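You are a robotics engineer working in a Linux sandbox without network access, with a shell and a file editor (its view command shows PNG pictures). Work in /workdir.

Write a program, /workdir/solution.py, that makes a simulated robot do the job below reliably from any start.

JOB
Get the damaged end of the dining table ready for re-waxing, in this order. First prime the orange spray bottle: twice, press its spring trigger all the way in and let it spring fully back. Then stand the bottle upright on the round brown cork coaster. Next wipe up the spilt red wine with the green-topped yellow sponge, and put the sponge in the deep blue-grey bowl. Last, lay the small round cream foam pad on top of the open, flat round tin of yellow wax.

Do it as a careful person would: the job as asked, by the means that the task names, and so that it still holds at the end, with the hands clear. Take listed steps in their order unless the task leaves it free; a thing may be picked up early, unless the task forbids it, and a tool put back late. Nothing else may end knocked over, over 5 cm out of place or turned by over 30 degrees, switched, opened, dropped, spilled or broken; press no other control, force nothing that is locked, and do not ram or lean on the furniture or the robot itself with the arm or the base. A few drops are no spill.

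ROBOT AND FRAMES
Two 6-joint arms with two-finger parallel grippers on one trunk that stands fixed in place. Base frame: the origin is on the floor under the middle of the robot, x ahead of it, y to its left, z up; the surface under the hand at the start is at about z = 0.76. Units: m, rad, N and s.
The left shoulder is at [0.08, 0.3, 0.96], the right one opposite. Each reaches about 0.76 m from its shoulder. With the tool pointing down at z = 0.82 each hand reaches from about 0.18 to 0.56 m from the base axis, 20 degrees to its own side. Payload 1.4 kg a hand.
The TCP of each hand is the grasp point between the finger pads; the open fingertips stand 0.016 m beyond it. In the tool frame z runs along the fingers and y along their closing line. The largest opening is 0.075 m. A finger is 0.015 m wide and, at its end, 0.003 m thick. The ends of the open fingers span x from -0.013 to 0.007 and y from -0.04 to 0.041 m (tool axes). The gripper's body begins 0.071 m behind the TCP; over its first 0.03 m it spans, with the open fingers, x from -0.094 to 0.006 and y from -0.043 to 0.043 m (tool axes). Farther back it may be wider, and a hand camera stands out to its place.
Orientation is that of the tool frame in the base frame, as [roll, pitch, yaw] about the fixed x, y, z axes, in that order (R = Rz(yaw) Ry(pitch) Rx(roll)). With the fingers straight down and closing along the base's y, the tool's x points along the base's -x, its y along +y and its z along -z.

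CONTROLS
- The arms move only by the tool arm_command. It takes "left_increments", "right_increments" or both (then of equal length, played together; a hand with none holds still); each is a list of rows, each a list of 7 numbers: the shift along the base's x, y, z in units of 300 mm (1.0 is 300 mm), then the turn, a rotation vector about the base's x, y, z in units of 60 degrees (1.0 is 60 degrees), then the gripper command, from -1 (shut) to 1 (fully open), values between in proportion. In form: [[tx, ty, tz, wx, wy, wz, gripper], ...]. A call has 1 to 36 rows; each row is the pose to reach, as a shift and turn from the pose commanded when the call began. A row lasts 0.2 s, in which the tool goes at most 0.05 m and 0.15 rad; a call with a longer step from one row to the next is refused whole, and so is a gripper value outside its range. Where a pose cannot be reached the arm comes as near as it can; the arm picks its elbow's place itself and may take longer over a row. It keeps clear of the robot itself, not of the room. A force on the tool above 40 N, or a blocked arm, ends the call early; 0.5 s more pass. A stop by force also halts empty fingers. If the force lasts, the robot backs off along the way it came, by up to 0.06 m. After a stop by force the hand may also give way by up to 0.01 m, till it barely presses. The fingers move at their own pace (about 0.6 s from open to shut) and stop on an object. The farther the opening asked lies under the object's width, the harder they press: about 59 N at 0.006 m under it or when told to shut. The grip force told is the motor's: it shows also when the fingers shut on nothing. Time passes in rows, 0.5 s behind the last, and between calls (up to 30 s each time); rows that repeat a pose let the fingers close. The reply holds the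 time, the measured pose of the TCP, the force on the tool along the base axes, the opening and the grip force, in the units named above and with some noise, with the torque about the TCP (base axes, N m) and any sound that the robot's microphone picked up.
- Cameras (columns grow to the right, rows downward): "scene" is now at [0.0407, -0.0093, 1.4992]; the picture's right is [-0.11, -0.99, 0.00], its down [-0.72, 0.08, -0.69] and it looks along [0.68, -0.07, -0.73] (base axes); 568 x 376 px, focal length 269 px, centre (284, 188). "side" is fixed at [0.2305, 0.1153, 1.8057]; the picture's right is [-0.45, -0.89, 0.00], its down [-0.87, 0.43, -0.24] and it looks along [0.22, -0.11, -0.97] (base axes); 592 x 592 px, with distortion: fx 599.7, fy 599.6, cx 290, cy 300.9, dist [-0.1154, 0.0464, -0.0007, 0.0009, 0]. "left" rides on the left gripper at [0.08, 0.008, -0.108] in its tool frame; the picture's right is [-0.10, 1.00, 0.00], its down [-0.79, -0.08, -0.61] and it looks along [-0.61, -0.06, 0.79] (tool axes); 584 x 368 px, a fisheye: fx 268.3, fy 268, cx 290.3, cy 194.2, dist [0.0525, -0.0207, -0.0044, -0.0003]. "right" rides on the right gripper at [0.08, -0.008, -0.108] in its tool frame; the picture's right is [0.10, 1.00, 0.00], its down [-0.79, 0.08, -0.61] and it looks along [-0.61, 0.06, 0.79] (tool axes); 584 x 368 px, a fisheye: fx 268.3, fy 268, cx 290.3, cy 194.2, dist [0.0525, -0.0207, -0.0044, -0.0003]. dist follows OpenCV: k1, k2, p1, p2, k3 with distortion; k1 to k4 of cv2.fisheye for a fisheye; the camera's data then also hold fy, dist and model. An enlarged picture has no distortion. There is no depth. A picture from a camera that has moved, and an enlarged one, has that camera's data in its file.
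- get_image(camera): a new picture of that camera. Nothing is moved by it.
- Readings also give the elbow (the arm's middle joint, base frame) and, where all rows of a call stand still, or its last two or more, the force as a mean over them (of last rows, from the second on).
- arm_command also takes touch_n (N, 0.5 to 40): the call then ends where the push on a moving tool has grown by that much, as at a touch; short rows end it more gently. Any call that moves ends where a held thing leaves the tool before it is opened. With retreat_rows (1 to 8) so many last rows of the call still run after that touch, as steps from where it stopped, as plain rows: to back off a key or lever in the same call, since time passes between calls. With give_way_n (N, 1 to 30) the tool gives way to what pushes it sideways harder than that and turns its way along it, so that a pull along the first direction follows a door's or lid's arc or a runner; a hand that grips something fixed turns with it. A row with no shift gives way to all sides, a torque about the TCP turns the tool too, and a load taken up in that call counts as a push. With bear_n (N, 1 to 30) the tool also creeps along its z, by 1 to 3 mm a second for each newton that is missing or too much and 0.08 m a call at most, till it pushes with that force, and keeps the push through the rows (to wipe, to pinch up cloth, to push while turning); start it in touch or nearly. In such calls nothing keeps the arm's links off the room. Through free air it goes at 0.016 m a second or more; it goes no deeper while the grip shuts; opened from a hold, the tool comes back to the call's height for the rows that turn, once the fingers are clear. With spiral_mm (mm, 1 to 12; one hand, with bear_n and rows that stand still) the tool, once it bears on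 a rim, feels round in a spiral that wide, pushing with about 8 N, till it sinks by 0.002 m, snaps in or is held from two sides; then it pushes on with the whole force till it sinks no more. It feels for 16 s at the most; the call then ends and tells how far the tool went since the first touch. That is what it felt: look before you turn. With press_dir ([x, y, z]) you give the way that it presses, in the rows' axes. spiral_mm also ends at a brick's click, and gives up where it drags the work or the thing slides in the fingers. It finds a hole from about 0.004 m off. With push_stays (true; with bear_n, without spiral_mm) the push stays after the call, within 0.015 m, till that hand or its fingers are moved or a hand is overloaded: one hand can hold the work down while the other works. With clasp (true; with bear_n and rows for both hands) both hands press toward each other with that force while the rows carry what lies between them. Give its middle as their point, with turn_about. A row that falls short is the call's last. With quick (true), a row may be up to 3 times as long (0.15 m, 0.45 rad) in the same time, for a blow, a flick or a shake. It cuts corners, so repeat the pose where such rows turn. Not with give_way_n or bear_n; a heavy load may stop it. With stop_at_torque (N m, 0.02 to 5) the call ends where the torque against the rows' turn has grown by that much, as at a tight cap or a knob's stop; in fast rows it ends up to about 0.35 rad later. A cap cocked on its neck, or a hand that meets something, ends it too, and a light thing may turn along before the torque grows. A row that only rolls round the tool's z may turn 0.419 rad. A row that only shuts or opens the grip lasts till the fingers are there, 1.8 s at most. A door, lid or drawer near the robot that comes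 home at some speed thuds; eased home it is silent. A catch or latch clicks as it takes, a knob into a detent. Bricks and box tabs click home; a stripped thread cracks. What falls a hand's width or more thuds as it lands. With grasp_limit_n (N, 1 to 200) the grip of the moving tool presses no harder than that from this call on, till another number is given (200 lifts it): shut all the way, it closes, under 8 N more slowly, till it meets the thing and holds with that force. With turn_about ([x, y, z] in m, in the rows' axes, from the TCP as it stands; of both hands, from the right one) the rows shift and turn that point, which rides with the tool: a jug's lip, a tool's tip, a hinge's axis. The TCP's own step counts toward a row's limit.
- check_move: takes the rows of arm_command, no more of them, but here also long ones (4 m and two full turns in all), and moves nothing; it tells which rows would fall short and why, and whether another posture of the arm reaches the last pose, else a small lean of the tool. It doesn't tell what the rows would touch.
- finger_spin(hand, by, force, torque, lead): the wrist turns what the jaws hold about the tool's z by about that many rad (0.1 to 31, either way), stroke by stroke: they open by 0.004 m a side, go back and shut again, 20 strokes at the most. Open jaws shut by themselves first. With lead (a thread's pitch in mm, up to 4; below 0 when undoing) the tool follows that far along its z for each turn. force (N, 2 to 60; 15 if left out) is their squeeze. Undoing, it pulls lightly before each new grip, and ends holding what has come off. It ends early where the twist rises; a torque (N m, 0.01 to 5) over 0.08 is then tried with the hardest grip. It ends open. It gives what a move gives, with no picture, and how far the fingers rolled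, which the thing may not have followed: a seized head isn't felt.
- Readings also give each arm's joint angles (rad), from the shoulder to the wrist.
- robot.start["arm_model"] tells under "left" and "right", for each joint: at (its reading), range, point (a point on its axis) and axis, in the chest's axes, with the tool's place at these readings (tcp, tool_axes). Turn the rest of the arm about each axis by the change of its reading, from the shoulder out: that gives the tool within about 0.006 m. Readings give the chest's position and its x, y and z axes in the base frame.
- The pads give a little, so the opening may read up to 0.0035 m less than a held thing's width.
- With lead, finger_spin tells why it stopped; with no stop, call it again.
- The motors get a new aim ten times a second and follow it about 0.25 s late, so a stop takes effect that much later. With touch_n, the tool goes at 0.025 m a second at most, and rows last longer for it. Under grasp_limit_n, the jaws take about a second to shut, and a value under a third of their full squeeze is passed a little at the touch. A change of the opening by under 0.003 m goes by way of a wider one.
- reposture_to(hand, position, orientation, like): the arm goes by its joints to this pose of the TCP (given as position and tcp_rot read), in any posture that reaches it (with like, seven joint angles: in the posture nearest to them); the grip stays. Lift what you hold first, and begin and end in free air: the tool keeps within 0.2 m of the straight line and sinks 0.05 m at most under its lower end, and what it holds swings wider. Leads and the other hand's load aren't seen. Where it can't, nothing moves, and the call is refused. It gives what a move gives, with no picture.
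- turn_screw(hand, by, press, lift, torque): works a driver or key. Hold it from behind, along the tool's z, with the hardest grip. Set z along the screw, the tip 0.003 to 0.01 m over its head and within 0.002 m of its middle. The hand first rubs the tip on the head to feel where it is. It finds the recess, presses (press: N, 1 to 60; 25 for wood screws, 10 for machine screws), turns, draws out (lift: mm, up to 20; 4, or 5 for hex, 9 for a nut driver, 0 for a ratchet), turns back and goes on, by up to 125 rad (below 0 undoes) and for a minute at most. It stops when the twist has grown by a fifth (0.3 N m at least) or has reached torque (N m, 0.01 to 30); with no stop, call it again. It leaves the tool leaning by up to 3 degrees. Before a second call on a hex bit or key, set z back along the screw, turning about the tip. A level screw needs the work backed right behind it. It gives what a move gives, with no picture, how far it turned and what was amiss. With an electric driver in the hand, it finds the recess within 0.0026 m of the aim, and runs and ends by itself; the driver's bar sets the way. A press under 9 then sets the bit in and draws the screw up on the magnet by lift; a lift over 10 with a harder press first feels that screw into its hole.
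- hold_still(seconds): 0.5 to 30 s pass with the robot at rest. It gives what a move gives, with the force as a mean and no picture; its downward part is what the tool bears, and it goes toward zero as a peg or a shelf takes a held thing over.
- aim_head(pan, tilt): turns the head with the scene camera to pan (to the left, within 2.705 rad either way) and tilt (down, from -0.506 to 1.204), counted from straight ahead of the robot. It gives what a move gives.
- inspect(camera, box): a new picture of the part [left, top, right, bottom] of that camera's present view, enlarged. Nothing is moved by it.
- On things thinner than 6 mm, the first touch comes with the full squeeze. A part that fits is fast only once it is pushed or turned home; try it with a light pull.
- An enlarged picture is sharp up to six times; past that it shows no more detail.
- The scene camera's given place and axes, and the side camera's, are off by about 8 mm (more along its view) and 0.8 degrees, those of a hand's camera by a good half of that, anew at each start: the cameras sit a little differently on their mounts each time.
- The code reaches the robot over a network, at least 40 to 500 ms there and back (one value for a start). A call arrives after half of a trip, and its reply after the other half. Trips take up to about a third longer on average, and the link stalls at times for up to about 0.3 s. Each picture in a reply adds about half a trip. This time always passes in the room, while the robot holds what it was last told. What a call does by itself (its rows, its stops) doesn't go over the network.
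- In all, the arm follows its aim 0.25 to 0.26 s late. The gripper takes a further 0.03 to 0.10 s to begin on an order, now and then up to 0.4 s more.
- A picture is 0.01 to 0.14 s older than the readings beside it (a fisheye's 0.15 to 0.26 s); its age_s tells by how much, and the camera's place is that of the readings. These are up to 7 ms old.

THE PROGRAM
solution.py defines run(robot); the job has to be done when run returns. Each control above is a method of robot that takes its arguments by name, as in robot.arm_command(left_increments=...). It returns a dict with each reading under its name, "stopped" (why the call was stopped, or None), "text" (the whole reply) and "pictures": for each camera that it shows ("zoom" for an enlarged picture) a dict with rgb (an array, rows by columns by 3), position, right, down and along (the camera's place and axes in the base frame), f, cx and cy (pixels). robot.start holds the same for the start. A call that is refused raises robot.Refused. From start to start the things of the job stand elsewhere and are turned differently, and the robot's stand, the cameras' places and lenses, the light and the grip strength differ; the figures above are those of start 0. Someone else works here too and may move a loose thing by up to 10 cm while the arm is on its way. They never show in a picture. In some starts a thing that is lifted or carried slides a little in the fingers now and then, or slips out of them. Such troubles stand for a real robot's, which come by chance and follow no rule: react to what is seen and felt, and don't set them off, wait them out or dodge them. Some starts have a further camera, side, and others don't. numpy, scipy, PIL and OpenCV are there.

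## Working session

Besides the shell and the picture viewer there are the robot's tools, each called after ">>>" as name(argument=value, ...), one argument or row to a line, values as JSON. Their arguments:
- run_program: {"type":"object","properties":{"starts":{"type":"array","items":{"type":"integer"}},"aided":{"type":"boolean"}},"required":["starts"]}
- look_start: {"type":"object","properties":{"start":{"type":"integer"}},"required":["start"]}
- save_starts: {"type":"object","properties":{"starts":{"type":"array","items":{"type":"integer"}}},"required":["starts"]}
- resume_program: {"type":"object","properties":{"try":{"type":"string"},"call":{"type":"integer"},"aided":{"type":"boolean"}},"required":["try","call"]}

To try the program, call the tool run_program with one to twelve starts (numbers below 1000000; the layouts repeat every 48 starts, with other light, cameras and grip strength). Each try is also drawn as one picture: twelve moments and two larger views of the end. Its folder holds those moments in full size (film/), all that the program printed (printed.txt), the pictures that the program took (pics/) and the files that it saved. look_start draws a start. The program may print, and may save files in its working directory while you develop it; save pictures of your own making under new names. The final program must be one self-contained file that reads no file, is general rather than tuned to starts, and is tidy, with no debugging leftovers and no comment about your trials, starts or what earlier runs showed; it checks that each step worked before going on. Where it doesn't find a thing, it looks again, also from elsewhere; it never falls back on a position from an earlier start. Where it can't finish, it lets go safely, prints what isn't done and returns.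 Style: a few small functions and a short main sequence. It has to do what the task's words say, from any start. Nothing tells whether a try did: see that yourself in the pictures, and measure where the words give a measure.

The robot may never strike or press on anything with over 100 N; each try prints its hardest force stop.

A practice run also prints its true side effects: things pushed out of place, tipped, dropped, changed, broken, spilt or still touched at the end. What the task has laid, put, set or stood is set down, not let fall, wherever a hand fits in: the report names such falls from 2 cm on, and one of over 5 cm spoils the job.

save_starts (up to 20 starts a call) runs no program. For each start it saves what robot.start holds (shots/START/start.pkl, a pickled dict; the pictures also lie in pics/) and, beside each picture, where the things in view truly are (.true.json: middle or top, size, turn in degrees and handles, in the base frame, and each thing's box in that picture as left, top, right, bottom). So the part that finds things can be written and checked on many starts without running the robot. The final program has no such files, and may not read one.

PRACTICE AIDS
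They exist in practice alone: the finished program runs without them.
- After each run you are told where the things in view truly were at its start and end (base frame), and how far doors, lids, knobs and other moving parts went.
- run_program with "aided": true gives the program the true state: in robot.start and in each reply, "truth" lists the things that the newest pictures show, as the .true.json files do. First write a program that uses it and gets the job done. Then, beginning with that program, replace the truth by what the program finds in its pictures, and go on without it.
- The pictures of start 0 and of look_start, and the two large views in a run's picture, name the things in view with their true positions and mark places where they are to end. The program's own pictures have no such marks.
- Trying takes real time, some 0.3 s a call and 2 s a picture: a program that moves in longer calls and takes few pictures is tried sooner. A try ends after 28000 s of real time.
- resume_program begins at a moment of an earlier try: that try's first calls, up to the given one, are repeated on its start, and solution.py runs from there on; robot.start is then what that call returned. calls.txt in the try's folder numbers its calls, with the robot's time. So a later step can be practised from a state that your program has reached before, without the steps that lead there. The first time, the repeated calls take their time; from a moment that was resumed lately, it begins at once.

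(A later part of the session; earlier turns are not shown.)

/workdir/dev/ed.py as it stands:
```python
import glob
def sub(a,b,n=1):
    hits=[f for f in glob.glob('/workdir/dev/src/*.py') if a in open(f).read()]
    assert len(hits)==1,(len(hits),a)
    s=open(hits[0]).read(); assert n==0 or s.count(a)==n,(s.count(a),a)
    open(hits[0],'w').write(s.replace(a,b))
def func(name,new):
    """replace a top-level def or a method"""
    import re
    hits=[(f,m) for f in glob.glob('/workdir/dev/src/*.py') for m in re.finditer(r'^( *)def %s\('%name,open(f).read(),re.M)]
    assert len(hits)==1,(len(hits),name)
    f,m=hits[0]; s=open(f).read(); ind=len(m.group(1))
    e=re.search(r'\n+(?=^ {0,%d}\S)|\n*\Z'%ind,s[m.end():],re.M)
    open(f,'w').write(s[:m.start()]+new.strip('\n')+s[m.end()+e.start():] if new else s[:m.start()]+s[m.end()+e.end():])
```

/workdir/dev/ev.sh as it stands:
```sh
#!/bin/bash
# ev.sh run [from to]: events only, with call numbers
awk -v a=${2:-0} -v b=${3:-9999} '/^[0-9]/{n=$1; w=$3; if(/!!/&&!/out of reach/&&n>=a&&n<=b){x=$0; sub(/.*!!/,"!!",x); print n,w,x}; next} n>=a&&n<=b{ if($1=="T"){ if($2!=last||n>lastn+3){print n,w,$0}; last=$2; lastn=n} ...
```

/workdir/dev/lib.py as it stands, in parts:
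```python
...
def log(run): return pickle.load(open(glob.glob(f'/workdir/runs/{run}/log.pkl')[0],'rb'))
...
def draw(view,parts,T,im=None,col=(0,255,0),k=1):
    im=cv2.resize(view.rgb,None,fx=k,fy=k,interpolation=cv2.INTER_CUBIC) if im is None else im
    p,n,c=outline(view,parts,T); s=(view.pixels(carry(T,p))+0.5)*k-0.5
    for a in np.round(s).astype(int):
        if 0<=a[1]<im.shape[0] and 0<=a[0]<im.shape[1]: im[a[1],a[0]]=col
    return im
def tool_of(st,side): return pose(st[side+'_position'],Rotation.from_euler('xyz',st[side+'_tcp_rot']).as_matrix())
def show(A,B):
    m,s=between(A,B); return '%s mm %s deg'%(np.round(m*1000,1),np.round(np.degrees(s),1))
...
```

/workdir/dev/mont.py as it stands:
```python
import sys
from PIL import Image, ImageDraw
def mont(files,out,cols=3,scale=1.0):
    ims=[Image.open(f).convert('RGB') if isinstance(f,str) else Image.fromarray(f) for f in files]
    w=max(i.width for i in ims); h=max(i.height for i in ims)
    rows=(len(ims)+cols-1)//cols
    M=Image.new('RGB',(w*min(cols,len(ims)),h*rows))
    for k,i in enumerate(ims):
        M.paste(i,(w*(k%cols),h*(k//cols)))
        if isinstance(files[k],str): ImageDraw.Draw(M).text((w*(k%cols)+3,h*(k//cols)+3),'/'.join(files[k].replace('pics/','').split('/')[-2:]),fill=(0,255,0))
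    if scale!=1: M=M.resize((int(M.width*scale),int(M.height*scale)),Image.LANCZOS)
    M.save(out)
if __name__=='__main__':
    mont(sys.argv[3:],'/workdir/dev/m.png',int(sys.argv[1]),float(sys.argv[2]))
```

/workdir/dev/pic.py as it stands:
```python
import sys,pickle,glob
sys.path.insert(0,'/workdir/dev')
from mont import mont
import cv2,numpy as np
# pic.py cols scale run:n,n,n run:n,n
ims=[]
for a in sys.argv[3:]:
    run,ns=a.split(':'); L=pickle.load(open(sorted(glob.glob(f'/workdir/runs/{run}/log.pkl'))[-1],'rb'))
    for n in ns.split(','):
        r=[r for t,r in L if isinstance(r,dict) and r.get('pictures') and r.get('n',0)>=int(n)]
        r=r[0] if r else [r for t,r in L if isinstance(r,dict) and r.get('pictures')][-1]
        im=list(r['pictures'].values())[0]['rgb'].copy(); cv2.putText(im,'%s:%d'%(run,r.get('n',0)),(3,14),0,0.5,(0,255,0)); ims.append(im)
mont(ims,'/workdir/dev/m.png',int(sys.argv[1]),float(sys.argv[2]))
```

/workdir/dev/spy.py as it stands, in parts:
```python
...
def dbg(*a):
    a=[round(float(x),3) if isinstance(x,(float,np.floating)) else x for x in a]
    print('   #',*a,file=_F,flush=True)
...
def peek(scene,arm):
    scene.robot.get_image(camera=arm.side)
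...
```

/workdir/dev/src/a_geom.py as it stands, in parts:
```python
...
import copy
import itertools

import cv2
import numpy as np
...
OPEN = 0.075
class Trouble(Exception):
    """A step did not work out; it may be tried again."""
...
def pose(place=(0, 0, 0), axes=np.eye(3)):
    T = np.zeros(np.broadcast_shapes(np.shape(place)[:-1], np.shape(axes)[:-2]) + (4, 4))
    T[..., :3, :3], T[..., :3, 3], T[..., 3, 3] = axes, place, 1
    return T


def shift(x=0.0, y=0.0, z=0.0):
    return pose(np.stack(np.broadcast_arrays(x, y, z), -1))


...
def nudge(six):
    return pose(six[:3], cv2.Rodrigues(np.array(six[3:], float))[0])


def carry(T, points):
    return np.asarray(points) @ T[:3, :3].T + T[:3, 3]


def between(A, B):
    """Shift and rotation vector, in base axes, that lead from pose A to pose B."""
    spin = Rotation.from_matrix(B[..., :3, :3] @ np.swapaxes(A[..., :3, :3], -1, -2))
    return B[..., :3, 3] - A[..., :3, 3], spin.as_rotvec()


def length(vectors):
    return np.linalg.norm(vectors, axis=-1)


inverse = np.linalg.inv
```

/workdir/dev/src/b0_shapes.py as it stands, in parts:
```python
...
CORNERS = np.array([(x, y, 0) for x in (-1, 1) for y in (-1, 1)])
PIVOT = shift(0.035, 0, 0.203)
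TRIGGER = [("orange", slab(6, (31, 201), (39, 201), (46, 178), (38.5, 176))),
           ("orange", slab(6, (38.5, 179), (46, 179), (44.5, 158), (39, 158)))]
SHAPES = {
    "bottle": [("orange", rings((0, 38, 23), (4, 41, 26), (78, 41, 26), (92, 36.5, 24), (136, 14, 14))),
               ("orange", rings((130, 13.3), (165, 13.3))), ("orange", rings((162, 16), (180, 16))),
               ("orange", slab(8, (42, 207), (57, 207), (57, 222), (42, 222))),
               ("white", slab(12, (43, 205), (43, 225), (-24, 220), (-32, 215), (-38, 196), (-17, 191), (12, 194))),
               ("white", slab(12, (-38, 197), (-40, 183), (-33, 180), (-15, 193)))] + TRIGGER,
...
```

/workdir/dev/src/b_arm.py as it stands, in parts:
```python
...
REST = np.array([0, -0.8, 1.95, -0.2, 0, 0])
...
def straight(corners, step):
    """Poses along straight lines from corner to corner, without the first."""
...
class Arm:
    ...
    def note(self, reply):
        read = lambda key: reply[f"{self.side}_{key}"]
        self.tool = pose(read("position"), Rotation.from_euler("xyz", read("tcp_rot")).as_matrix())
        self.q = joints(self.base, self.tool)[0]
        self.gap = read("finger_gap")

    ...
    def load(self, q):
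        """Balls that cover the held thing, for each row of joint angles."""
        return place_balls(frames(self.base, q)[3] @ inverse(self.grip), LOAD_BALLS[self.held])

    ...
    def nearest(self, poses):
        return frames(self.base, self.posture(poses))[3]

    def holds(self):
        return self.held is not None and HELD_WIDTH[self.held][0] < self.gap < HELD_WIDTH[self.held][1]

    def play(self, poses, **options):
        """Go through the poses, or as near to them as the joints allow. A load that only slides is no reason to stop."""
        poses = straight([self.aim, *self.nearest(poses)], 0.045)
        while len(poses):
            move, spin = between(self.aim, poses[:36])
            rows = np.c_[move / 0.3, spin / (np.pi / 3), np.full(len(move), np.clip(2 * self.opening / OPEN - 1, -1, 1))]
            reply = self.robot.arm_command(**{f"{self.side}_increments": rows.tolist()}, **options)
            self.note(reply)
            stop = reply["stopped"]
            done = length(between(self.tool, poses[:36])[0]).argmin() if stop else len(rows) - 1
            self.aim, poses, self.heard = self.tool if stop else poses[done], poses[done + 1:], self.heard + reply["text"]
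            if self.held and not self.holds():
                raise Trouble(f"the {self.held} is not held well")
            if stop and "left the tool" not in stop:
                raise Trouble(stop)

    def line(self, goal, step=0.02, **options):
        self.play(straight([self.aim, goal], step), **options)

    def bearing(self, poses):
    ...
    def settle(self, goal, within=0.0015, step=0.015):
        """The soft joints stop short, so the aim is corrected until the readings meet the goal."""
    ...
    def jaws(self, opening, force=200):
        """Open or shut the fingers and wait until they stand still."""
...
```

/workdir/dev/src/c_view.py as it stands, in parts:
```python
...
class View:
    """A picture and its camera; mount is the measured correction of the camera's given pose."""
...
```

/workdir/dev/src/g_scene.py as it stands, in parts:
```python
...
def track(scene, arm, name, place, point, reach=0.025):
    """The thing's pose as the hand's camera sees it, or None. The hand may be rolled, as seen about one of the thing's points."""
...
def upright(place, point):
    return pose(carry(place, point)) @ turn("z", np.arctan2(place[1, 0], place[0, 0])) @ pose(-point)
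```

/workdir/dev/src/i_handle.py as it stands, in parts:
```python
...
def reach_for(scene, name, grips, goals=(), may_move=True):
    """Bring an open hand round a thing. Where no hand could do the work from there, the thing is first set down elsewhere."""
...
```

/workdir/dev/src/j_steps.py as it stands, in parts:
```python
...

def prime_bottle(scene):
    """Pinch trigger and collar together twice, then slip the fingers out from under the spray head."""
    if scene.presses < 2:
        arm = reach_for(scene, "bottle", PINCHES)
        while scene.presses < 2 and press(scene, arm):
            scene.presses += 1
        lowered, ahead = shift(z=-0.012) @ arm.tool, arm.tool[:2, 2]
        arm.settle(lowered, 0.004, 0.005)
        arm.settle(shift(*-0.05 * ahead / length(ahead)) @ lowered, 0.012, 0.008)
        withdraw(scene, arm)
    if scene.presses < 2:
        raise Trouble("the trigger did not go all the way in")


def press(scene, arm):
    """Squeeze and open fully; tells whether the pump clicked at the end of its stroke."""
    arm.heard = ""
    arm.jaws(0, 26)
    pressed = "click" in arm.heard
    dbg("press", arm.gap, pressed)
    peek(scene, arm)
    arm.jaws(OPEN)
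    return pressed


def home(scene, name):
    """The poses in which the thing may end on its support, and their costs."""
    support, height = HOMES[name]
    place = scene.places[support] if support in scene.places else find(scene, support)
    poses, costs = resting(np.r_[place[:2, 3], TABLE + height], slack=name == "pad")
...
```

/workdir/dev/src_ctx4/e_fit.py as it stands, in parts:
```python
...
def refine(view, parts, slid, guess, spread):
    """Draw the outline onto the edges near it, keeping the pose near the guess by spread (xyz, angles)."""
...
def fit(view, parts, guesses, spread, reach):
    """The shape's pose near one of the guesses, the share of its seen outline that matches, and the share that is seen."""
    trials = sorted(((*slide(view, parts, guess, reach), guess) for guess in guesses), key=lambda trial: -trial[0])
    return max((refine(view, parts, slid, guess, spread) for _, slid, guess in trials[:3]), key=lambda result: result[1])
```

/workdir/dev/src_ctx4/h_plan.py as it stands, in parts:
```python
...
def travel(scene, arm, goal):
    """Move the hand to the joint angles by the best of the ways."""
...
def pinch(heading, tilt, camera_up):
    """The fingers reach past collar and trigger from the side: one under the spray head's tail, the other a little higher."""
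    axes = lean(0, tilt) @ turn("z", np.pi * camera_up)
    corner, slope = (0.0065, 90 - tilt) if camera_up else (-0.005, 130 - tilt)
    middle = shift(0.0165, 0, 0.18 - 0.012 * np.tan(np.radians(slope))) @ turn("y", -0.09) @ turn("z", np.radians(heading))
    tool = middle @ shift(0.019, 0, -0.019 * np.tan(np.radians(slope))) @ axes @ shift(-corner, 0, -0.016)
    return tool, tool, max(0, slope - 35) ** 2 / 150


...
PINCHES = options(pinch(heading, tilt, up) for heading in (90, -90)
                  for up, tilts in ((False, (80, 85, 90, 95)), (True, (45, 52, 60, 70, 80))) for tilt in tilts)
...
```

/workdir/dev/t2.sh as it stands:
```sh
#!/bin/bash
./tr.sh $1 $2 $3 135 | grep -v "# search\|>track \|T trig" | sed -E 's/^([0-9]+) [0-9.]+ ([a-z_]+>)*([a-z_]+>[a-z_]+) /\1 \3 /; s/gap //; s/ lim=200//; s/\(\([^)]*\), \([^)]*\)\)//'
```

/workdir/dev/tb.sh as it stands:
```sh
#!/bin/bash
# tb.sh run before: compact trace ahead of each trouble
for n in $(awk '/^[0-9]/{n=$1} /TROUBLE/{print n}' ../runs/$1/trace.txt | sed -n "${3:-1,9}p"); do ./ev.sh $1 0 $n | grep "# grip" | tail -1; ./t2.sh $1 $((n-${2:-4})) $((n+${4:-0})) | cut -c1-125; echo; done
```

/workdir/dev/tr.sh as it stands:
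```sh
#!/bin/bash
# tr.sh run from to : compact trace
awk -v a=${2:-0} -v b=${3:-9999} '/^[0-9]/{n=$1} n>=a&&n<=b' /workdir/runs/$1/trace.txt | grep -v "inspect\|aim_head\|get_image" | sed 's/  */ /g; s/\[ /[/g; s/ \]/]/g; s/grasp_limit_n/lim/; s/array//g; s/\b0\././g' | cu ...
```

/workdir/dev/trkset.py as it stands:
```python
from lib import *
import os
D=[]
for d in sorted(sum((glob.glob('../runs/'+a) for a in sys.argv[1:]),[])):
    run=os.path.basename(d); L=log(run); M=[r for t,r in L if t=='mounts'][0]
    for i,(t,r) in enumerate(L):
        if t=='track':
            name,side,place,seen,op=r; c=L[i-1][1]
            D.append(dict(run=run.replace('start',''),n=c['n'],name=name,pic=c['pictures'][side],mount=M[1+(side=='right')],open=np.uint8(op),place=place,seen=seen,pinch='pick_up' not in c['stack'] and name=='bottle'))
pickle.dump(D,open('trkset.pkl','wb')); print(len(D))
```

```bash
cd /workdir/dev && ./ev.sh 021_182 0 85 | head -40; ./t2.sh 021_182 48 72 | cut -c1-140
```

```text
37 # spill [.422 .013 .76] 3559 .648
40 # direct [6.431 3.479]
40 # relay .125 [.338 .111 .76]
43 # direct [. .]
43 # grip bottle left 82 [[-.418 -.052 1.999 .743 .552 .823]]
47 # moved bottle [-. -. .]
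49 # track bottle [.006 -.003 .009] [3. -. -1.] .485 .728
53 # track bottle [-.002 .004 .002] [1. -2. .] .579 .722
58 reach_for>pick_up>jaws T bot [.34, .121, .873] -80.0 1
62 # bring .102 [[-.479 -.152 2.113 .565 .353 .455]] [.004 .001 .011]
72 # direct [.06 3.127]
72 # grip bottle left 14 [[-1.09 .293 2.162 .845 -.901 1.485]]
77 # moved bottle [.001 .001 -.001]
80 # track bottle [-. -.01 .002] [-1. -2. -2.] .808 .859
83 # track bottle [.001 .001 .001] [1. -2. -.] .801 .878
 # track bottle [.006 -.003 .009] [3. -. -1.] .485 .728
50 settle>line L n2 d[9.6 -12.1 -2.9] p[.339 .13 1.002] F[-4.3 2.9 -2.3] .0748/.1 
51 settle>line L n1 d[1.3 -.1 .9] p[.341 .13 1.002] F[-2.5 .2 -2.3] .0748/.0 
 # track bottle [-.002 .004 .002] [1. -2. .] .579 .722
54 settle>line L n6 d[1.3 -17.3 -23.6] p[.345 .112 .985] F[-.5 2. 1.1] .0748/.0 
55 settle>line L n1 d[-2.3 .1 -5.6] p[.342 .113 .976] F[2.2 .4 2.5] .0748/.1 
56 settle>line L n1 d[.6 -.3 1.8] p[.341 .112 .976] F[-.4 1.2 -.1] .0748/.2 
57 settle>line L n1 d[1.1 .1 1.7] p[.341 .113 .977] F[-2.9 .9 -2.1] .0748/.0 
58 pick_up>jaws L n2 d[-. . -.] p[.344 .113 .978] F[-3.1 .6 .1] .0238/54.6
 T bot [.34, .121, .873] -80.0 1
59 pick_up>jaws L n2 d[-. . -.] p[.344 .113 .978] F[-2.7 .6 .] .0238/54.9
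61 pick_up>line L n9 d[7.2 -7.1 52.4] p[.344 .115 1.007] F[-2.9 -.4 -9.1] .0238/55.5 
 T bot [.338, .125, .902] -79.0 2
62 settle>line L n1 d[-.1 -2.3 8.3] p[.346 .114 1.016] F[5.3 -2. -4.2] .0238/54.8 
 T bot [.34, .123, .91] -80.0 2
 # bring .102 [[-.479 -.152 2.113 .565 .353 .455]] [.004 .001 .011]
 # travel 0 1.035 -.003 .065
63 bring>travel L n24 d[-3. .1 -16.1] p[.339 .112 1.001] F[4.5 -.6 -3.7] .0238/55.4 
 T bot [.329, .123, .893] -61.0 3
64 settle>line L n2 d[3.5 .6 -10.9] p[.341 .113 .991] F[6.9 -2.8 -2.4] .0238/54.6 
 T bot [.332, .122, .883] -60.0 3
 T bot [.332, .122, .883] -60.0 2
66 reach_for>set_down L n11 d[-8.8 8.1 -33.6] p[.341 .113 .98] F[-2.7 1.3 -.1] .0238/54.9 
 T bot [.333, .123, .874] -60.0 2
67 withdraw>jaws L n2 d[. -. .] p[.341 .114 .981] F[.6 -.3 .4] .0748/.0
 T bot [.329, .124, .872] -60.0 0
68 withdraw>line L n6 d[-1.6 1.2 47.6] p[.34 .113 1.022] F[-1.5 1.6 -4.] .0748/.1 
 # travel 0 1.957 -.018 .033
69 withdraw>travel L n23 d[-29.8 186.3 377.3] p[.316 .298 1.401] F[.4 -.5 .4] .0748/.0 
 # direct [.06 3.127]
 # grip bottle left 14 [[-1.09 .293 2.162 .845 -.901 1.485]]
 # travel 6 6.145 -.012 .027
```

```bash
cd /workdir/dev && python3 pinchfit.py '019_start*' '020_start*' '021_start*' 2>&1 | cut -c1-150; ls ../runs | tail -20 | tr '\n' ' '
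```

```text
019145 k10 g53 [-6,1,-3] [0,3,-1] m0.7 | k10 g53 [-5,-1,-3] [1,4,0] m0.7
020172 k10 g49 [-7,-4,-7] [0,7,0] m0.7 | k10 g49 [-7,-7,-9] [0,8,-1] m0.7
019163 k11 g53 [-6,-2,1] [-1,1,0] m0.9 | k11 g53 [-6,-2,1] [0,2,0] m0.8
019164 k11 g53 [-5,-1,0] [-1,2,1] m0.9 | k11 g53 [-5,-3,0] [0,2,1] m0.9
019165 k11 g52 [-6,-2,-1] [-1,2,-1] m0.8 | k11 g52 [-6,-4,0] [0,4,0] m0.7
020170 k11 g51 [-6,-4,-6] [1,4,0] m0.6 | k11 g47 [-8,-3,-7] [1,5,0] m0.7
020171 k2 g53 [-6,5,-2] [1,1,-1] m0.8 | k2 g52 [-6,5,-2] [1,1,-1] m0.8
021175 k11 g52 [-7,-1,-1] [0,2,0] m0.9 | k11 g52 [-7,-2,-3] [0,2,0] m0.9
021177 k11 g45 [-8,-2,-9] [1,6,-1] m0.3 | k11 g46 [-9,-2,-10] [2,7,-1] m0.3
021178 k11 g53 [-7,3,1] [-1,1,1] m0.6 | k11 g53 [-7,2,1] [-1,1,1] m0.7
021181 k2 g53 [-6,1,-1] [0,1,0] m0.8 | k2 g52 [-6,2,-2] [0,3,0] m0.8
019162 k3 g53 [-7,0,-1] [0,1,0] m0.8 | k3 g53 [-7,1,-2] [1,2,0] m0.8
020169 k12 g52 [-6,1,0] [-1,3,1] m0.9 | k12 g52 [-7,-1,1] [-1,3,-1] m0.9
020173 k12 g53 [-7,-1,1] [0,1,0] m0.9 | k12 g52 [-7,-2,0] [-1,3,-1] m0.9
019146 k14 g48 [-8,0,-3] [-2,6,2] m0.8 | k14 g47 [-8,0,-5] [-1,5,6] m0.8
020166 k5 g46 [-9,0,-4] [2,7,0] m0.9 | k5 g46 [-9,1,-4] [2,8,1] m0.9
020167 k14 g28 [-19,7,-4] [-1,7,1] m0.2 | k14 g28 [-19,4,-5] [0,7,0] m0.2 | k3 g52 [-6,-1,-3] [2,2,-1] m0.9
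021180 k5 g50 [-7,1,-4] [1,3,3] m0.9 | k5 g50 [-7,3,-4] [1,4,4] m0.9
021182 k14 g47 [-7,-2,-3] [-2,7,0] m0.8 | k14 g45 [-7,-3,-7] [-2,8,-1] m0.8
019148 k15 g52 [-8,-1,1] [-2,2,0] m0.9 | k15 g52 [-8,-2,0] [-2,3,-1] m0.9
019161 k6 g48 [-7,2,-4] [1,5,0] m0.8 | k6 g50 [-7,3,-1] [1,4,1] m0.8
020168 k6 g53 [-7,2,0] [3,1,-1] m0.8 | k6 g52 [-7,2,0] [2,1,-1] m0.7
021183 k15 g48 [-8,2,-4] [0,7,2] m0.9 | k15 g48 [-8,-1,-5] [0,8,2] m0.8
021184 k6 g54 [-7,2,2] [2,0,-1] m0.9 | k6 g54 [-7,2,2] [2,0,-1] m0.9
021_175 021_177 021_178 021_180 021_181 021_182 021_183 021_184 021_start175 021_start177 021_start178 021_start180 021_start181 021_start182 021_start183 021_start184 022_183 022_start183 023_183 023_start183 
```

```bash
cd /workdir/dev && ./t2.sh 021_182 83 104 | cut -c1-140; python3 pic.py 3 0.8 021_182:83,89,94 021_184:50,56,60
```

```text
 # track bottle [.001 .001 .001] [1. -2. -.] .801 .878
84 settle>line L n7 d[25.9 15.9 -20.6] p[.327 .12 .925] F[-.4 -1.1 1.7] .0748/.1 
85 settle>line L n1 d[-.8 1.9 -1.5] p[.326 .122 .922] F[-1.1 -.6 .8] .0748/.1 
86 press>jaws L n2 d[-. . -.] p[.328 .119 .922] F[.2 -1.3 .3] .0474/22.5 lim=26 !! ['heard: click']
 T bot [.328, .127, .874] -61.0 3
87 press>jaws L n2 d[. . .] p[.328 .119 .922] F[.2 -1.6 1.1] .0474/22.6 lim=26
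 # press .047 True
89 press>jaws L n2 d[. . .] p[.325 .125 .92] F[-.8 1.9 .] .0750/.2
 T bot [.324, .131, .873] -61.0 1
90 press>jaws L n2 d[. -. .] p[.327 .12 .919] F[.5 4.8 -.9] .0449/27.0 lim=26 !! ['heard: click']
 T bot [.325, .131, .875] -60.0 5
91 press>jaws L n2 d[-. . -.] p[.328 .12 .919] F[.9 1.3 .] .0449/26.0 lim=26
 # press .045 True
93 press>jaws L n2 d[-. . -.] p[.326 .123 .92] F[-.2 -.9 -.4] .0748/.3
 T bot [.323, .133, .875] -60.0 4
94 settle>line L n4 d[. . -12.] p[.326 .126 .912] F[-1.1 1.3 2.1] .0750/.3 
 T bot [.322, .134, .874] -60.0 3
95 settle>line L n1 d[.6 -2.1 -3.8] p[.326 .125 .907] F[-2.5 4.7 2.5] .0750/.1 
96 settle>line L n10 d[-43.1 -26.9 .7] p[.285 .096 .908] F[.8 -2.8 -.5] .0748/.1 
 T bot [.306, .129, .872] -35.0 0
97 withdraw>jaws L n2 d[-. . .] p[.285 .096 .908] F[. -.5 .8] .0748/.1
98 withdraw>line L n6 d[.4 -.7 46.7] p[.282 .098 .946] F[.8 -2.1 -3.4] .0748/.1 
 T bot [.308, .127, .875] -35.0 4
 # travel 42 6.608 -.003 .018
99 withdraw>travel L n36 d[85.1 142. 334.2] p[.372 .237 1.278] F[.2 -2.2 -4.5] .0748/.1 !! ['heard: thud, thud']
 T bot [.583, .09, .022] -53.0 95
100 withdraw>travel L n12 d[-59.1 62.2 115.7] p[.316 .3 1.397] F[-.1 -.7 -1.3] .0748/.1 
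```

View /workdir/dev/m.png

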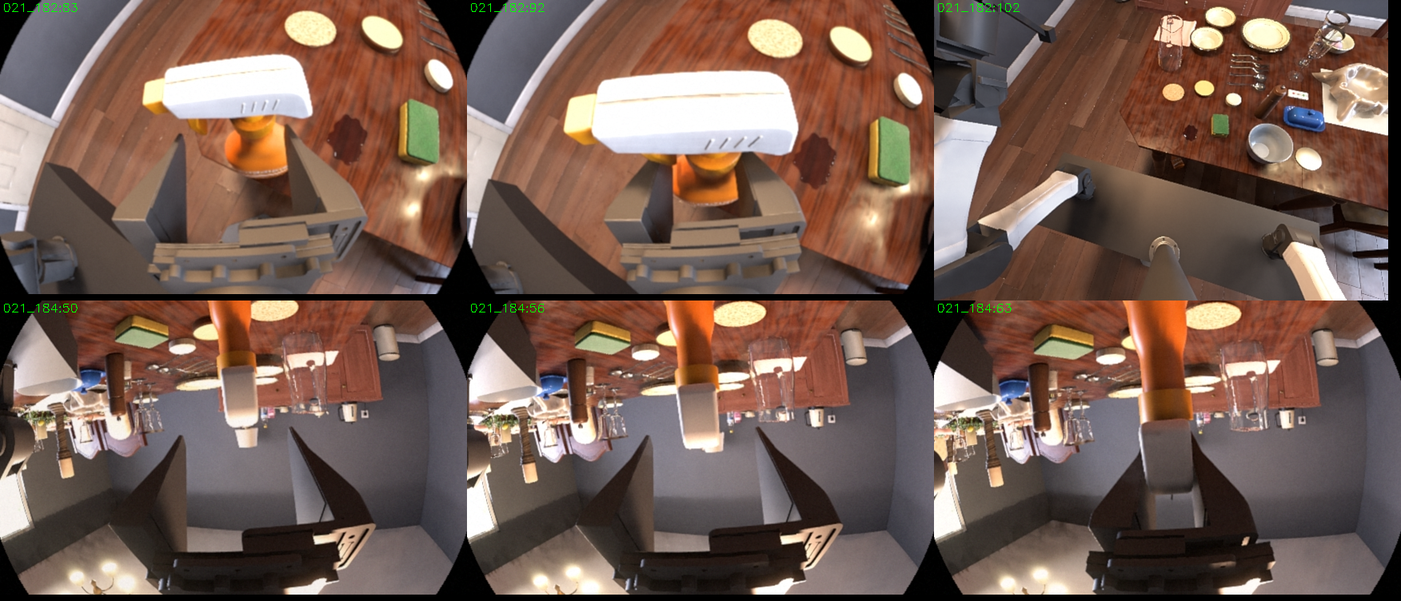

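```bash
cd /workdir/dev && ./tb.sh 021_178 6 1,2 1; grep -h "blocked" ../runs/0{19,20,21}_start*/trace.txt | cut -c1-330
```

```text
82 # grip bottle left 42 [[-.344 .511 1.558 .453 -1.137 -.904]]
101 settle>line L n1 d[.7 -.4 1.3] p[.548 .269 .974] F[-1.4 .1 -.7] .0750/.0 
102 pick_up>jaws L n2 d[-. . .] p[.551 .267 .975] F[-.8 -.1 .6] .0240/60.1
 T bot [.558, .277, .873] -125.0 1
103 pick_up>jaws L n2 d[. . .] p[.551 .267 .975] F[-.9 .1 -.3] .0240/60.3
105 pick_up>line L n10 d[6.6 1.2 63.8] p[.551 .266 .998] F[.3 .9 -8.4] .0240/59.8 
 T bot [.555, .276, .893] -126.0 3
106 settle>line L n3 d[.1 1.4 15.7] p[.553 .265 1.011] F[-.3 .6 -8.1] .0240/59.6 
 T bot [.558, .275, .906] -126.0 2
 # bring .782 [[-.313 .952 .924 .044 -.048 -.018]] [-.002 -.001 .009]
 # travel 49 3.973 -.005 .065
107 bring>travel L n34 d[179. -182.4 15.9] p[.719 .092 .996] F[-.5 .3 -.1] .0238/59.6 !! stopped in row 34 (left h
 T bot [.718, .097, .88] 166.0 7
 # TROUBLE stopped in row 34 (left hand): the arm was blocked; the commanded pose is now the measured one
 # bring 2.726 [[-.268 .517 1.693 -.278 -.252 -.094]] [-.002 -.001 .009]
 # travel 0 2.081 -.002 .065
108 bring>travel L n36 d[-51.4 70.8 65.2] p[.664 .161 1.009] F[9.9 -3.1 -3.1] .0238/60.0 
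 T bot [.671, .164, .89] 177.0 3

124 # grip bottle left 42 [[-.276 .463 1.775 -.304 -.275 -.103]]
 # moved coaster [.001 . -.001]
148 settle>line L n2 d[-.3 -4. 17.1] p[.732 .09 1.035] F[-17.5 5.7 -9.7] .0238/60.1 
 T bot [.725, .099, .887] 166.0 2
149 settle>line L n5 d[-1.6 .7 -27.8] p[.731 .089 1.003] F[20.5 -6.7 -1.2] .0238/59.7 
 T bot [.733, .095, .879] 165.0 1
150 settle>line L n1 d[-1.1 1. 3.2] p[.729 .091 1.003] F[11.9 -3.9 -2.5] .0238/59.4 
 T bot [.731, .096, .879] 165.0 1
151 settle>line L n1 d[.9 . 3.5] p[.725 .092 1.006] F[-9.3 3.2 -7.6] .0238/60.1 
 T bot [.726, .097, .883] 165.0 2
152 settle>line L n1 d[3.2 -.9 .9] p[.728 .091 1.012] F[-13.2 3.8 -8.6] .0238/60.1 
 T bot [.729, .097, .889] 165.0 1
153 settle>line L n1 d[1. -.2 -2.7] p[.727 .091 1.] F[4.5 -1.5 1.8] .0238/59.6 !! stopped in row 1 (left hand): the 
 T bot [.724, .098, .879] 165.0 3
 # TROUBLE stopped in row 1 (left hand): the arm was blocked; the commanded pose is now the measured one
 # bring 2.836 [[-.106 .494 1.724 -.268 .391 .151]] [.004 -.001 .022]
 # travel 0 2.72 -.002 .065
154 bring>travel L n36 d[-43.5 60.2 59.2] p[.677 .152 1.001] F[10.9 -2.5 -4.5] .0238/60.1 
 T bot [.676, .152, .879] 156.0 3

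243 432.2 set_down>withdraw>travel L n36 d[-245.7  127.8  579.7] p[0.51  0.244 1.385] F[-3.1 -0.4 -6.3] gap 0.0750/0.1  !! stopped in row 36 (left hand): the arm was blocked; the commanded pose is now the measured one ['stops so far: 1', 'stopped in row 36 (left hand): the arm was blocked; the commanded pose is now the measured 
   # TROUBLE stopped in row 36 (left hand): the arm was blocked; the commanded pose is now the measured one
137 307.9 hover_home>settle>line R n2 d[-1.2 11.8 12.2] p[0.52  0.255 0.994] F[-0.9 -0.6 -0.7] gap 0.0238/55.2  !! stopped in row 2 (right hand): the arm was blocked; the commanded pose is now the measured one ['stopped in row 2 (right hand): the arm was blocked; the commanded pose is now the measured one']
   # TROUBLE stopped in row 2 (right hand): the arm was blocked; the commanded pose is now the measured one
140 315.8 set_down>settle>line R n1 d[-0.6  1.7 -6.4] p[0.618 0.17  0.986] F[-0.4 -0.6 -1.1] gap 0.0238/55.3  !! stopped in row 1 (right hand): the arm was blocked; the commanded pose is now the measured one ['stopped in row 1 (right hand): the arm was blocked; the commanded pose is now the measured one']
107 181.2 hover_home>bring>travel L n34 d[ 179.  -182.4   15.9] p[0.719 0.092 0.996] F[-0.5  0.3 -0.1] gap 0.0238/59.6  !! stopped in row 34 (left hand): the arm was blocked; the commanded pose is now the measured one ['stopped in row 34 (left hand): the arm was blocked; the commanded pose is now the measured one']
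   # TROUBLE stopped in row 34 (left hand): the arm was blocked; the commanded pose is now the measured one
112 196.8 set_down>settle>line L n1 d[ 1.1 -0.5 -4. ] p[0.632 0.179 0.987] F[-1.7  0.9 -0.6] gap 0.0238/59.8  !! stopped in row 1 (left hand): the arm was blocked; the commanded pose is now the measured one ['stopped in row 1 (left hand): the arm was blocked; the commanded pose is now the measured one']
153 268.3 set_down>settle>line L n1 d[ 1.  -0.2 -2.7] p[0.727 0.091 1.   ] F[ 4.5 -1.5  1.8] gap 0.0238/59.6  !! stopped in row 1 (left hand): the arm was blocked; the commanded pose is now the measured one ['stopped in row 1 (left hand): the arm was blocked; the commanded pose is now the measured one']
   # TROUBLE stopped in row 1 (left hand): the arm was blocked; the commanded pose is now the measured one
```

```bash
cd /workdir/dev && ./ev.sh 021_177 0 200 | grep -v " T " | head -50
```

```text
37 # spill [.476 .012 .76] 3587 .66
40 # direct [inf .484]
40 # grip bottle right 11 [[1.201 .979 1.491 -.899 1.095 .09]]
45 # moved bottle [.001 . -.001]
48 # track bottle [.001 -.004 -.001] [-. -. .] .213 .585
48 # TROUBLE the bottle is no longer where it was seen
55 # direct [inf .485]
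55 # grip bottle right 11 [[1.201 .979 1.49 -.899 1.097 .09]]
60 # moved bottle [.002 . -.001]
63 # track bottle [-. -.004 -.001] [. . .] .222 .584
63 # TROUBLE the bottle is no longer where it was seen
70 # direct [inf .487]
70 # grip bottle right 11 [[1.201 .979 1.49 -.898 1.097 .09]]
75 # moved bottle [.002 . -.001]
78 # track bottle [.001 -.004 -.001] [-. . .] .234 .585
78 # TROUBLE the bottle is no longer where it was seen
85 # direct [inf .479]
85 # grip bottle right 11 [[1.197 .959 1.533 -.921 1.068 .09]]
90 # track bottle [-.001 .009 -.002] [10. 1. 7.] .204 .589
90 # TROUBLE the bottle is no longer where it was seen
97 # direct [inf .479]
97 # grip bottle right 11 [[1.197 .957 1.536 -.923 1.065 .09]]
102 # track bottle [.004 .009 .004] [1. -1. 1.] .222 .611
105 # track bottle [.005 -.008 .001] [1. -1. 1.] .2 .534
108 prime_bottle>press>jaws !! ['heard: click']
109 # press .045 True
112 prime_bottle>press>jaws !! ['heard: click']
113 # press .046 True
129 # at home bottle .252
132 # direct [1.225 inf]
132 # grip bottle left 87 [[-.077 .07 1.935 .692 .779 .976]]
136 # moved bottle [-. -. .]
138 # track bottle [.004 -.001 .001] [-. 1. -1.] .641 .681
142 # track bottle [-.003 . .] [-. -. 1.] .77 .687
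149 # bring 1.354 [[-.023 .77 .98 .584 .377 .338]] [.001 -.001 .002]
153 # moved coaster [.001 -. -.002]
167 # at home bottle .004
170 # spill [.472 .013 .76] 3604 .656
173 # direct [inf .844]
173 # grip sponge right 31 [[.612 .573 1.894 .384 .196 .577]]
177 # moved sponge [.001 . -.002]
179 # track sponge [. .019 .011] [3. -4. -.] .978 .858
183 # track sponge [-.001 .001 -.002] [2. -4. .] .981 1.0
190 # bring .007 [[.681 .981 1.154 .731 .217 .65]] [-.001 .02 .009]
191 # scrub [.469 .014 .76] [.044 .036 .035] [-.045 -.035 .] [.045 .035 .]
195 # bring .659 [[.552 .476 1.877 .488 .18 .525]] [-.001 .02 .009]
199 # wine left 0 .0
199 # bring 2.122 [[.05 .502 1.918 .426 .187 .546]] [-.001 .02 .009]
```

```bash
cd /workdir/dev && cat > lag.py <<'E'
from lib import *
import os
R=[]
for d in sorted(sum((glob.glob('../runs/'+a) for a in sys.argv[1:]),[])):
    L=log(os.path.basename(d)); aim={s:tool_of(L[0][1],s) for s in('left','right')}
    for t,r in L:
        if t=='arm_command':
            s='left' if 'left_increments' in r['kw'] else 'right'; row=np.array(r['kw'][s+'_increments'][-1]); A=aim[s]
            B=pose(A[:3,3]+row[:3]*0.3,Rotation.from_rotvec(row[3:6]*np.pi/3).as_matrix()@A[:3,:3]); T=tool_of(r,s)
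            m,w=between(T,B); R.append((length(m),length(w),d[8:11]+d[-3:],r['n'],len(r['kw'][s+'_increments']),(r['stopped'] or '')[:50],r['stack'][-2:],m))
            aim[s]=T if r['stopped'] else B
R=[r for r in R if 'left the' not in r[5]]
for r in sorted(R,key=lambda r:-r[0])[:40]: print('%.3f %.3f'%r[:2],*r[2:])
E
python3 lag.py '019_start*' '020_start*' '021_start*'
```

```text
0.139 0.148 019165 172 19 stopped in row 4 (left hand): the force on the too ['bring', 'travel'] [-0.131 -0.009 -0.045]
0.086 0.240 020168 137 2 stopped in row 2 (right hand): the arm was blocked ['settle', 'line'] [0.006 0.01  0.085]
0.078 0.204 019146 59 4  ['settle', 'line'] [0.004 0.011 0.077]
0.076 0.215 021178 107 34 stopped in row 34 (left hand): the arm was blocked ['bring', 'travel'] [ 0.016 -0.003  0.074]
0.074 0.192 019146 58 14  ['pick_up', 'line'] [0.005 0.012 0.073]
0.073 0.232 019165 171 7 stopped in row 1 (left hand): the force on the too ['settle', 'line'] [-0.04   0.009 -0.061]
0.067 0.189 021184 65 4  ['settle', 'line'] [ 0.009 -0.015  0.065]
0.065 0.164 020170 142 2  ['settle', 'line'] [0.002 0.008 0.064]
0.064 0.164 020170 141 2  ['settle', 'line'] [0.001 0.009 0.064]
0.064 0.164 020170 140 2  ['settle', 'line'] [0.001 0.009 0.063]
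0.064 0.164 020170 143 2  ['settle', 'line'] [0.002 0.008 0.063]
0.064 0.159 019165 170 3  ['settle', 'line'] [-0.023  0.005 -0.059]
0.063 0.194 020168 135 3  ['settle', 'line'] [0.007 0.006 0.063]
0.063 0.175 021184 64 13  ['pick_up', 'line'] [ 0.009 -0.015  0.061]
0.063 0.162 020170 139 2  ['settle', 'line'] [0.001 0.009 0.062]
0.062 0.169 021178 142 3  ['settle', 'line'] [ 0.006 -0.001  0.061]
0.062 0.160 020170 138 5  ['settle', 'line'] [0.001 0.009 0.061]
0.062 0.158 020170 137 12  ['pick_up', 'line'] [0.003 0.009 0.061]
0.060 0.181 020168 134 13  ['pick_up', 'line'] [0.008 0.007 0.059]
0.060 0.164 021178 141 15  ['pick_up', 'line'] [ 0.009 -0.001  0.059]
0.060 0.163 021178 153 1 stopped in row 1 (left hand): the arm was blocked; ['settle', 'line'] [ 0.009 -0.005  0.059]
0.059 0.143 020167 122 1  ['settle', 'line'] [ 0.012 -0.001  0.058]
0.059 0.171 020168 136 35  ['bring', 'travel'] [0.004 0.008 0.058]
0.058 0.152 021178 154 36  ['bring', 'travel'] [ 0.007 -0.001  0.058]
0.057 0.152 021178 186 15  ['pick_up', 'line'] [ 0.007 -0.003  0.056]
0.056 0.161 019163 140 2  ['settle', 'line'] [ 0.018 -0.     0.054]
0.055 0.156 020170 144 21  ['bring', 'travel'] [0.008 0.009 0.054]
0.055 0.142 019148 68 3  ['settle', 'line'] [-0.     0.01   0.054]
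0.055 0.137 021178 151 1  ['settle', 'line'] [ 0.007 -0.005  0.054]
0.055 0.140 020170 178 1  ['settle', 'line'] [0.011 0.001 0.053]
0.054 0.147 021178 187 2  ['settle', 'line'] [ 0.005 -0.004  0.054]
0.054 0.142 019148 69 2  ['settle', 'line'] [0.    0.01  0.053]
0.054 0.136 020167 123 1  ['settle', 'line'] [ 0.013 -0.001  0.052]
0.054 0.119 021178 150 1  ['settle', 'line'] [ 0.003 -0.004  0.054]
0.054 0.129 020167 121 1  ['settle', 'line'] [ 0.011 -0.001  0.053]
0.054 0.144 019148 66 2  ['settle', 'line'] [0.002 0.011 0.052]
0.054 0.142 019148 70 2  ['settle', 'line'] [0.001 0.011 0.053]
0.054 0.142 019148 67 3  ['settle', 'line'] [0.001 0.01  0.053]
0.053 0.141 021178 144 11  ['bring', 'travel'] [ 0.006 -0.006  0.053]
0.053 0.142 020170 179 1  ['settle', 'line'] [0.012 0.001 0.052]
```

```bash
cd /workdir/dev && grep -ho "!! stopped[^\[]*" ../runs/0*_start*/trace.txt | sed 's/[0-9.]\+/N/g; s/(left/(X/; s/(right/(X/' | sort | uniq -c; ./t2.sh 020_168 133 140 | cut -c1-120
```

```text
      6 !! stopped in row N (X hand): the arm was blocked; the commanded pose is now the measured one 
      2 !! stopped in row N (X hand): the force on the tool passed its limit at N N (the readings are from after the stop); the commanded pose is now the measured one 
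     48 !! stopped in row N (X hand): the held thing left the tool; the commanded pose is now the measured one 
 T bot [.447, -.004, .873] 58.0 0
134 pick_up>line R n13 d[5.9 3.3 80.5] p[.447 .008 1.001] F[-1.1 -.4 -8.9] .0238/54.7 
 T bot [.44, -.009, .889] 58.0 3
135 settle>line R n3 d[1.6 2.3 18.8] p[.45 .011 1.016] F[-.2 -1.1 -9.2] .0238/55.3 
 T bot [.446, -.004, .904] 58.0 1
 # bring 1.653 [[.892 .994 .999 -.247 .105 .019]] [-.001 .008 .014]
 # travel 49 4.117 -.005 .065
136 bring>travel R n35 d[70.2 234.9 -11.6] p[.523 .245 1.009] F[5.6 5.4 -2.9] .0238/55.4 
 T bot [.522, .228, .892] 45.0 3
137 settle>line R n2 d[-1.2 11.8 12.2] p[.52 .255 .994] F[-.9 -.6 -.7] .0238/55.2 !! stopped in row 2 (right hand)
 T bot [.515, .233, .881] 45.0 5
 # TROUBLE stopped in row 2 (right hand): the arm was blocked; the commanded pose is now the measured one
 # bring 2.803 [[.74 1.064 .889 -.204 .213 .038]] [-.001 .008 .014]
 # travel 0 .441 -.002 .06
138 bring>travel R n14 d[102.9 -86.8 70.7] p[.62 .17 1.015] F[-4.5 -4.3 -4.7] .0238/54.7 
 T bot [.616, .161, .899] 31.0 3
139 settle>line R n4 d[-2.2 3.1 -21.6] p[.618 .171 1.001] F[7. 5.8 -2.6] .0238/55.5 
 T bot [.616, .158, .885] 30.0 3
140 settle>line R n1 d[-.6 1.7 -6.4] p[.618 .17 .986] F[-.4 -.6 -1.1] .0238/55.3 !! stopped in row 1 (right hand): t
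 T bot [.614, .155, .873] 30.0 3
```

```bash
cd /workdir/dev && cp -r src src_ctx5 && cat > /tmp/e1.py <<'E'
from ed import *
func('play','''
    def play(self, poses, **options):
        """Go through the poses, or as near to them as the joints allow. A sliding load or a sagging arm is no reason to stop."""
        poses, stops = self.nearest(poses), 0
        while len(poses):
            poses = straight([self.aim, *poses], 0.045)
            move, spin = between(self.aim, poses[:36])
            rows = np.c_[move / 0.3, spin / (np.pi / 3), np.full(len(move), np.clip(2 * self.opening / OPEN - 1, -1, 1))]
            reply = self.robot.arm_command(**{f"{self.side}_increments": rows.tolist()}, **options)
            self.note(reply)
            stop = reply["stopped"] or ""
            done = int(next(iter(re.findall(r"row (\\d+)", stop)), len(rows))) - 1
            lag, stops = between(self.tool, poses[done])[0], stops + bool(stop)
            self.aim, poses, self.heard = self.tool if stop else poses[done], poses[done + (not stop):], self.heard + reply["text"]
            if self.held and not self.holds():
                raise Trouble(f"the {self.held} is not held well")
            if stops > 4 or stop and not ("left the tool" in stop or "blocked" in stop and lag[2] > 0.85 * length(lag)):
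                raise Trouble(stop)
''')
sub('import itertools\n','import itertools\nimport re\n')
func('prime_bottle','''
def prime_bottle(scene):
    """Pinch trigger and collar together twice, then slip the fingers out from under the spray head."""
    if scene.presses < 2:
        arm = reach_for(scene, "bottle", PINCHES)
        while scene.presses < 2 and press(scene, arm):
            scene.presses += 1
        straddle(scene, arm, -0.008)
        across = (arm.tool @ inverse(arm.grip))[:2, 1] * np.sign(arm.grip[1, 2])
        arm.settle(shift(*-0.045 * across) @ arm.tool, 0.012, 0.008)
        arm.line(arm.aim @ shift(z=-0.025), 0.01)
        travel(scene, arm, REST)
    if scene.presses < 2:
        raise Trouble("the trigger did not go all the way in")


def straddle(scene, arm, rise):
    """Centre the open fingers about trigger and collar, which a squeeze may have shifted, at rise above the grip's height."""
    for _ in range(5):
        expected = arm.tool @ inverse(arm.grip)
        seen = track(scene, arm, "bottle", expected, COLLAR, 0.015)
        if seen is None:
            break
        scene.places["bottle"] = upright(seen, COLLAR)
        move = expected[:3, :3] @ ((carry(inverse(expected) @ seen, COLLAR + (0, 0, rise)) - COLLAR) * (1, 0, 1))
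        if length(move) < 0.0022:
            break
        arm.settle(pose(move) @ arm.tool, 0.0015, 0.005)
''')
func('press','''
def press(scene, arm):
    """Squeeze and open fully; tells whether the pump clicked at the end of its stroke."""
    straddle(scene, arm, 0.006)
    arm.heard = ""
    arm.jaws(0, 26)
    pressed = "click" in arm.heard
    dbg("press", arm.gap, pressed)
    peek(scene, arm)
    arm.jaws(OPEN)
    return pressed
''')
sub('shift(0.0165, 0, 0.18 - 0.012 * np.tan(np.radians(slope)))','shift(0.0155, 0, 0.177 - 0.012 * np.tan(np.radians(slope)))')
sub('PIVOT = shift(0.035, 0, 0.203)\n','COLLAR = np.array([0, 0, 0.175])\n')
E
grep -n PIVOT src/*; PYTHONPATH=. python3 /tmp/e1.py; python3 trkset.py '019_start*' '020_start*' '021_start*'; time python3 trkev.py bottle
```

```text
src/b0_shapes.py:31:PIVOT = shift(0.035, 0, 0.203)
266
('bottle', False) 72 low [0.48 0.57 0.62 0.63 0.65 0.66 0.67 0.67] median 0.82 false [0.44 0.44 0.47 0.48 0.48 0.49 0.51 0.56 0.61 0.61]
   changed [('020_173', 51, 3), ('021_184', 56, 7)]
('bottle', True) 59 low [0.2  0.43 0.44 0.46 0.47 0.48 0.56 0.61] median 0.83 false [0.34 0.34 0.34 0.35 0.38 0.38 0.39 0.41 0.45 0.46]
   changed [('019_145', 46, 4), ('020_170', 44, 7), ('020_170', 56, 9), ('020_170', 68, 8), ('020_170', 75, 5), ('020_170', 87, 9), ('020_170', 93, 4), ('020_172', 44, 10), ('020_172', 54, 10), ('020_172', 59, 12), ('021_177', 48, 28), ('021_177', 63, 28), ('021_177', 78, 28), ('021_177', 90, 33), ('021_177', 102, 29)]
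real	1m6.017s
user	1m58.373s
sys	0m5.860s
```

View /workdir/dev/m.png

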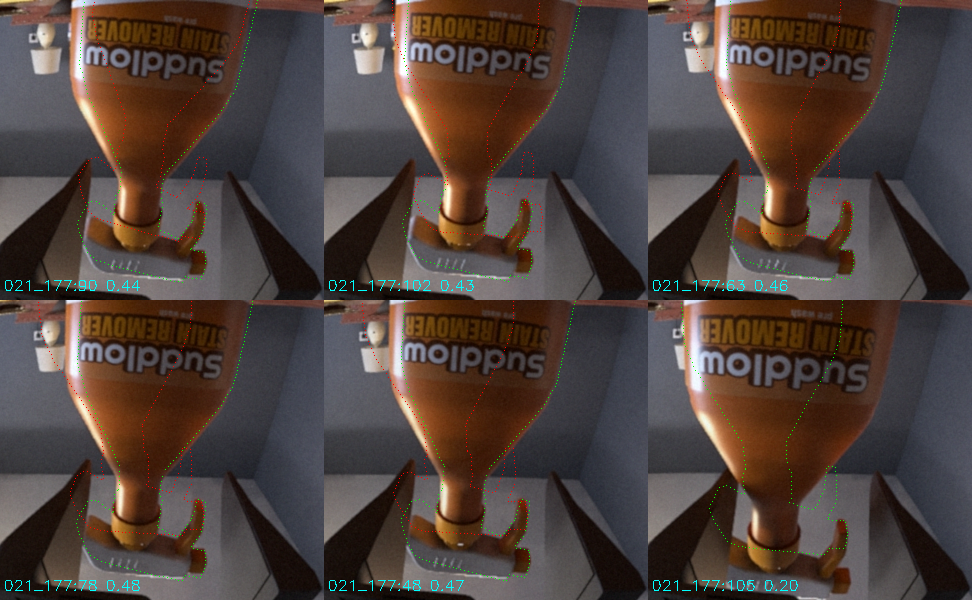

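```bash
cd /workdir/dev && cat > /tmp/t1.py <<'E'
from lib import *
import time
D=[d for d in pickle.load(open('trkset.pkl','rb')) if (d['run'],d['n']) in [('021_177',48),('021_177',105),('021_182',49),('020_170',44),('020_172',44),('021_184',56)]]
ims=[]
for d in D:
    v=View(d['pic'],d['mount']); v.open=np.float32(d['open']); place=d['place']; point=np.array([0,0,0.175])
    about=pose(carry(place,point)); t=time.time()
    G=[about@nudge([*dz*v.pose[:3,2],*(r*v.pose[:3,2]+p*v.pose[:3,0])])@inverse(about)@place for r in (0,-.1,.1,-.2,.2) for p in (0,-.12,.12) for dz in (0,-.015,.015)]
    sp=[.015,.015,.012,.06,.06,.06]
    P,m,s=fit(v,SHAPES['bottle'],G,sp,0.04); print(d['run'],d['n'],show(place@pose(point),P@pose(point)),m,time.time()-t, nudge and show(np.eye(4),d['mount']))
    for i in range(2):
        P,m,s=refine(v,SHAPES['bottle'],P,P,sp); print('    ',show(place@pose(point),P@pose(point)),m)
    im=v.rgb.copy(); draw(v,SHAPES['bottle'],P,im); ims.append(im[:,100:484])
mont(ims,'m.png',3,1)
E
PYTHONPATH=. python3 /tmp/t1.py
```

```text
Traceback (most recent call last):
  File "/tmp/t1.py", line 1, in <module>
    from lib import *
  File "/workdir/dev/lib.py", line 2, in <module>
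    for f in sorted(glob.glob('/workdir/dev/src/*.py')): exec(compile(open(f).read(),f,'exec'))
                                                         ~~~~^^^^^^^^^^^^^^^^^^^^^^^^^^^^^^^^^^
  File "/workdir/dev/src/a_geom.py", line 7, in <module>
    import cv2
ModuleNotFoundError: No module named 'cv2'
```

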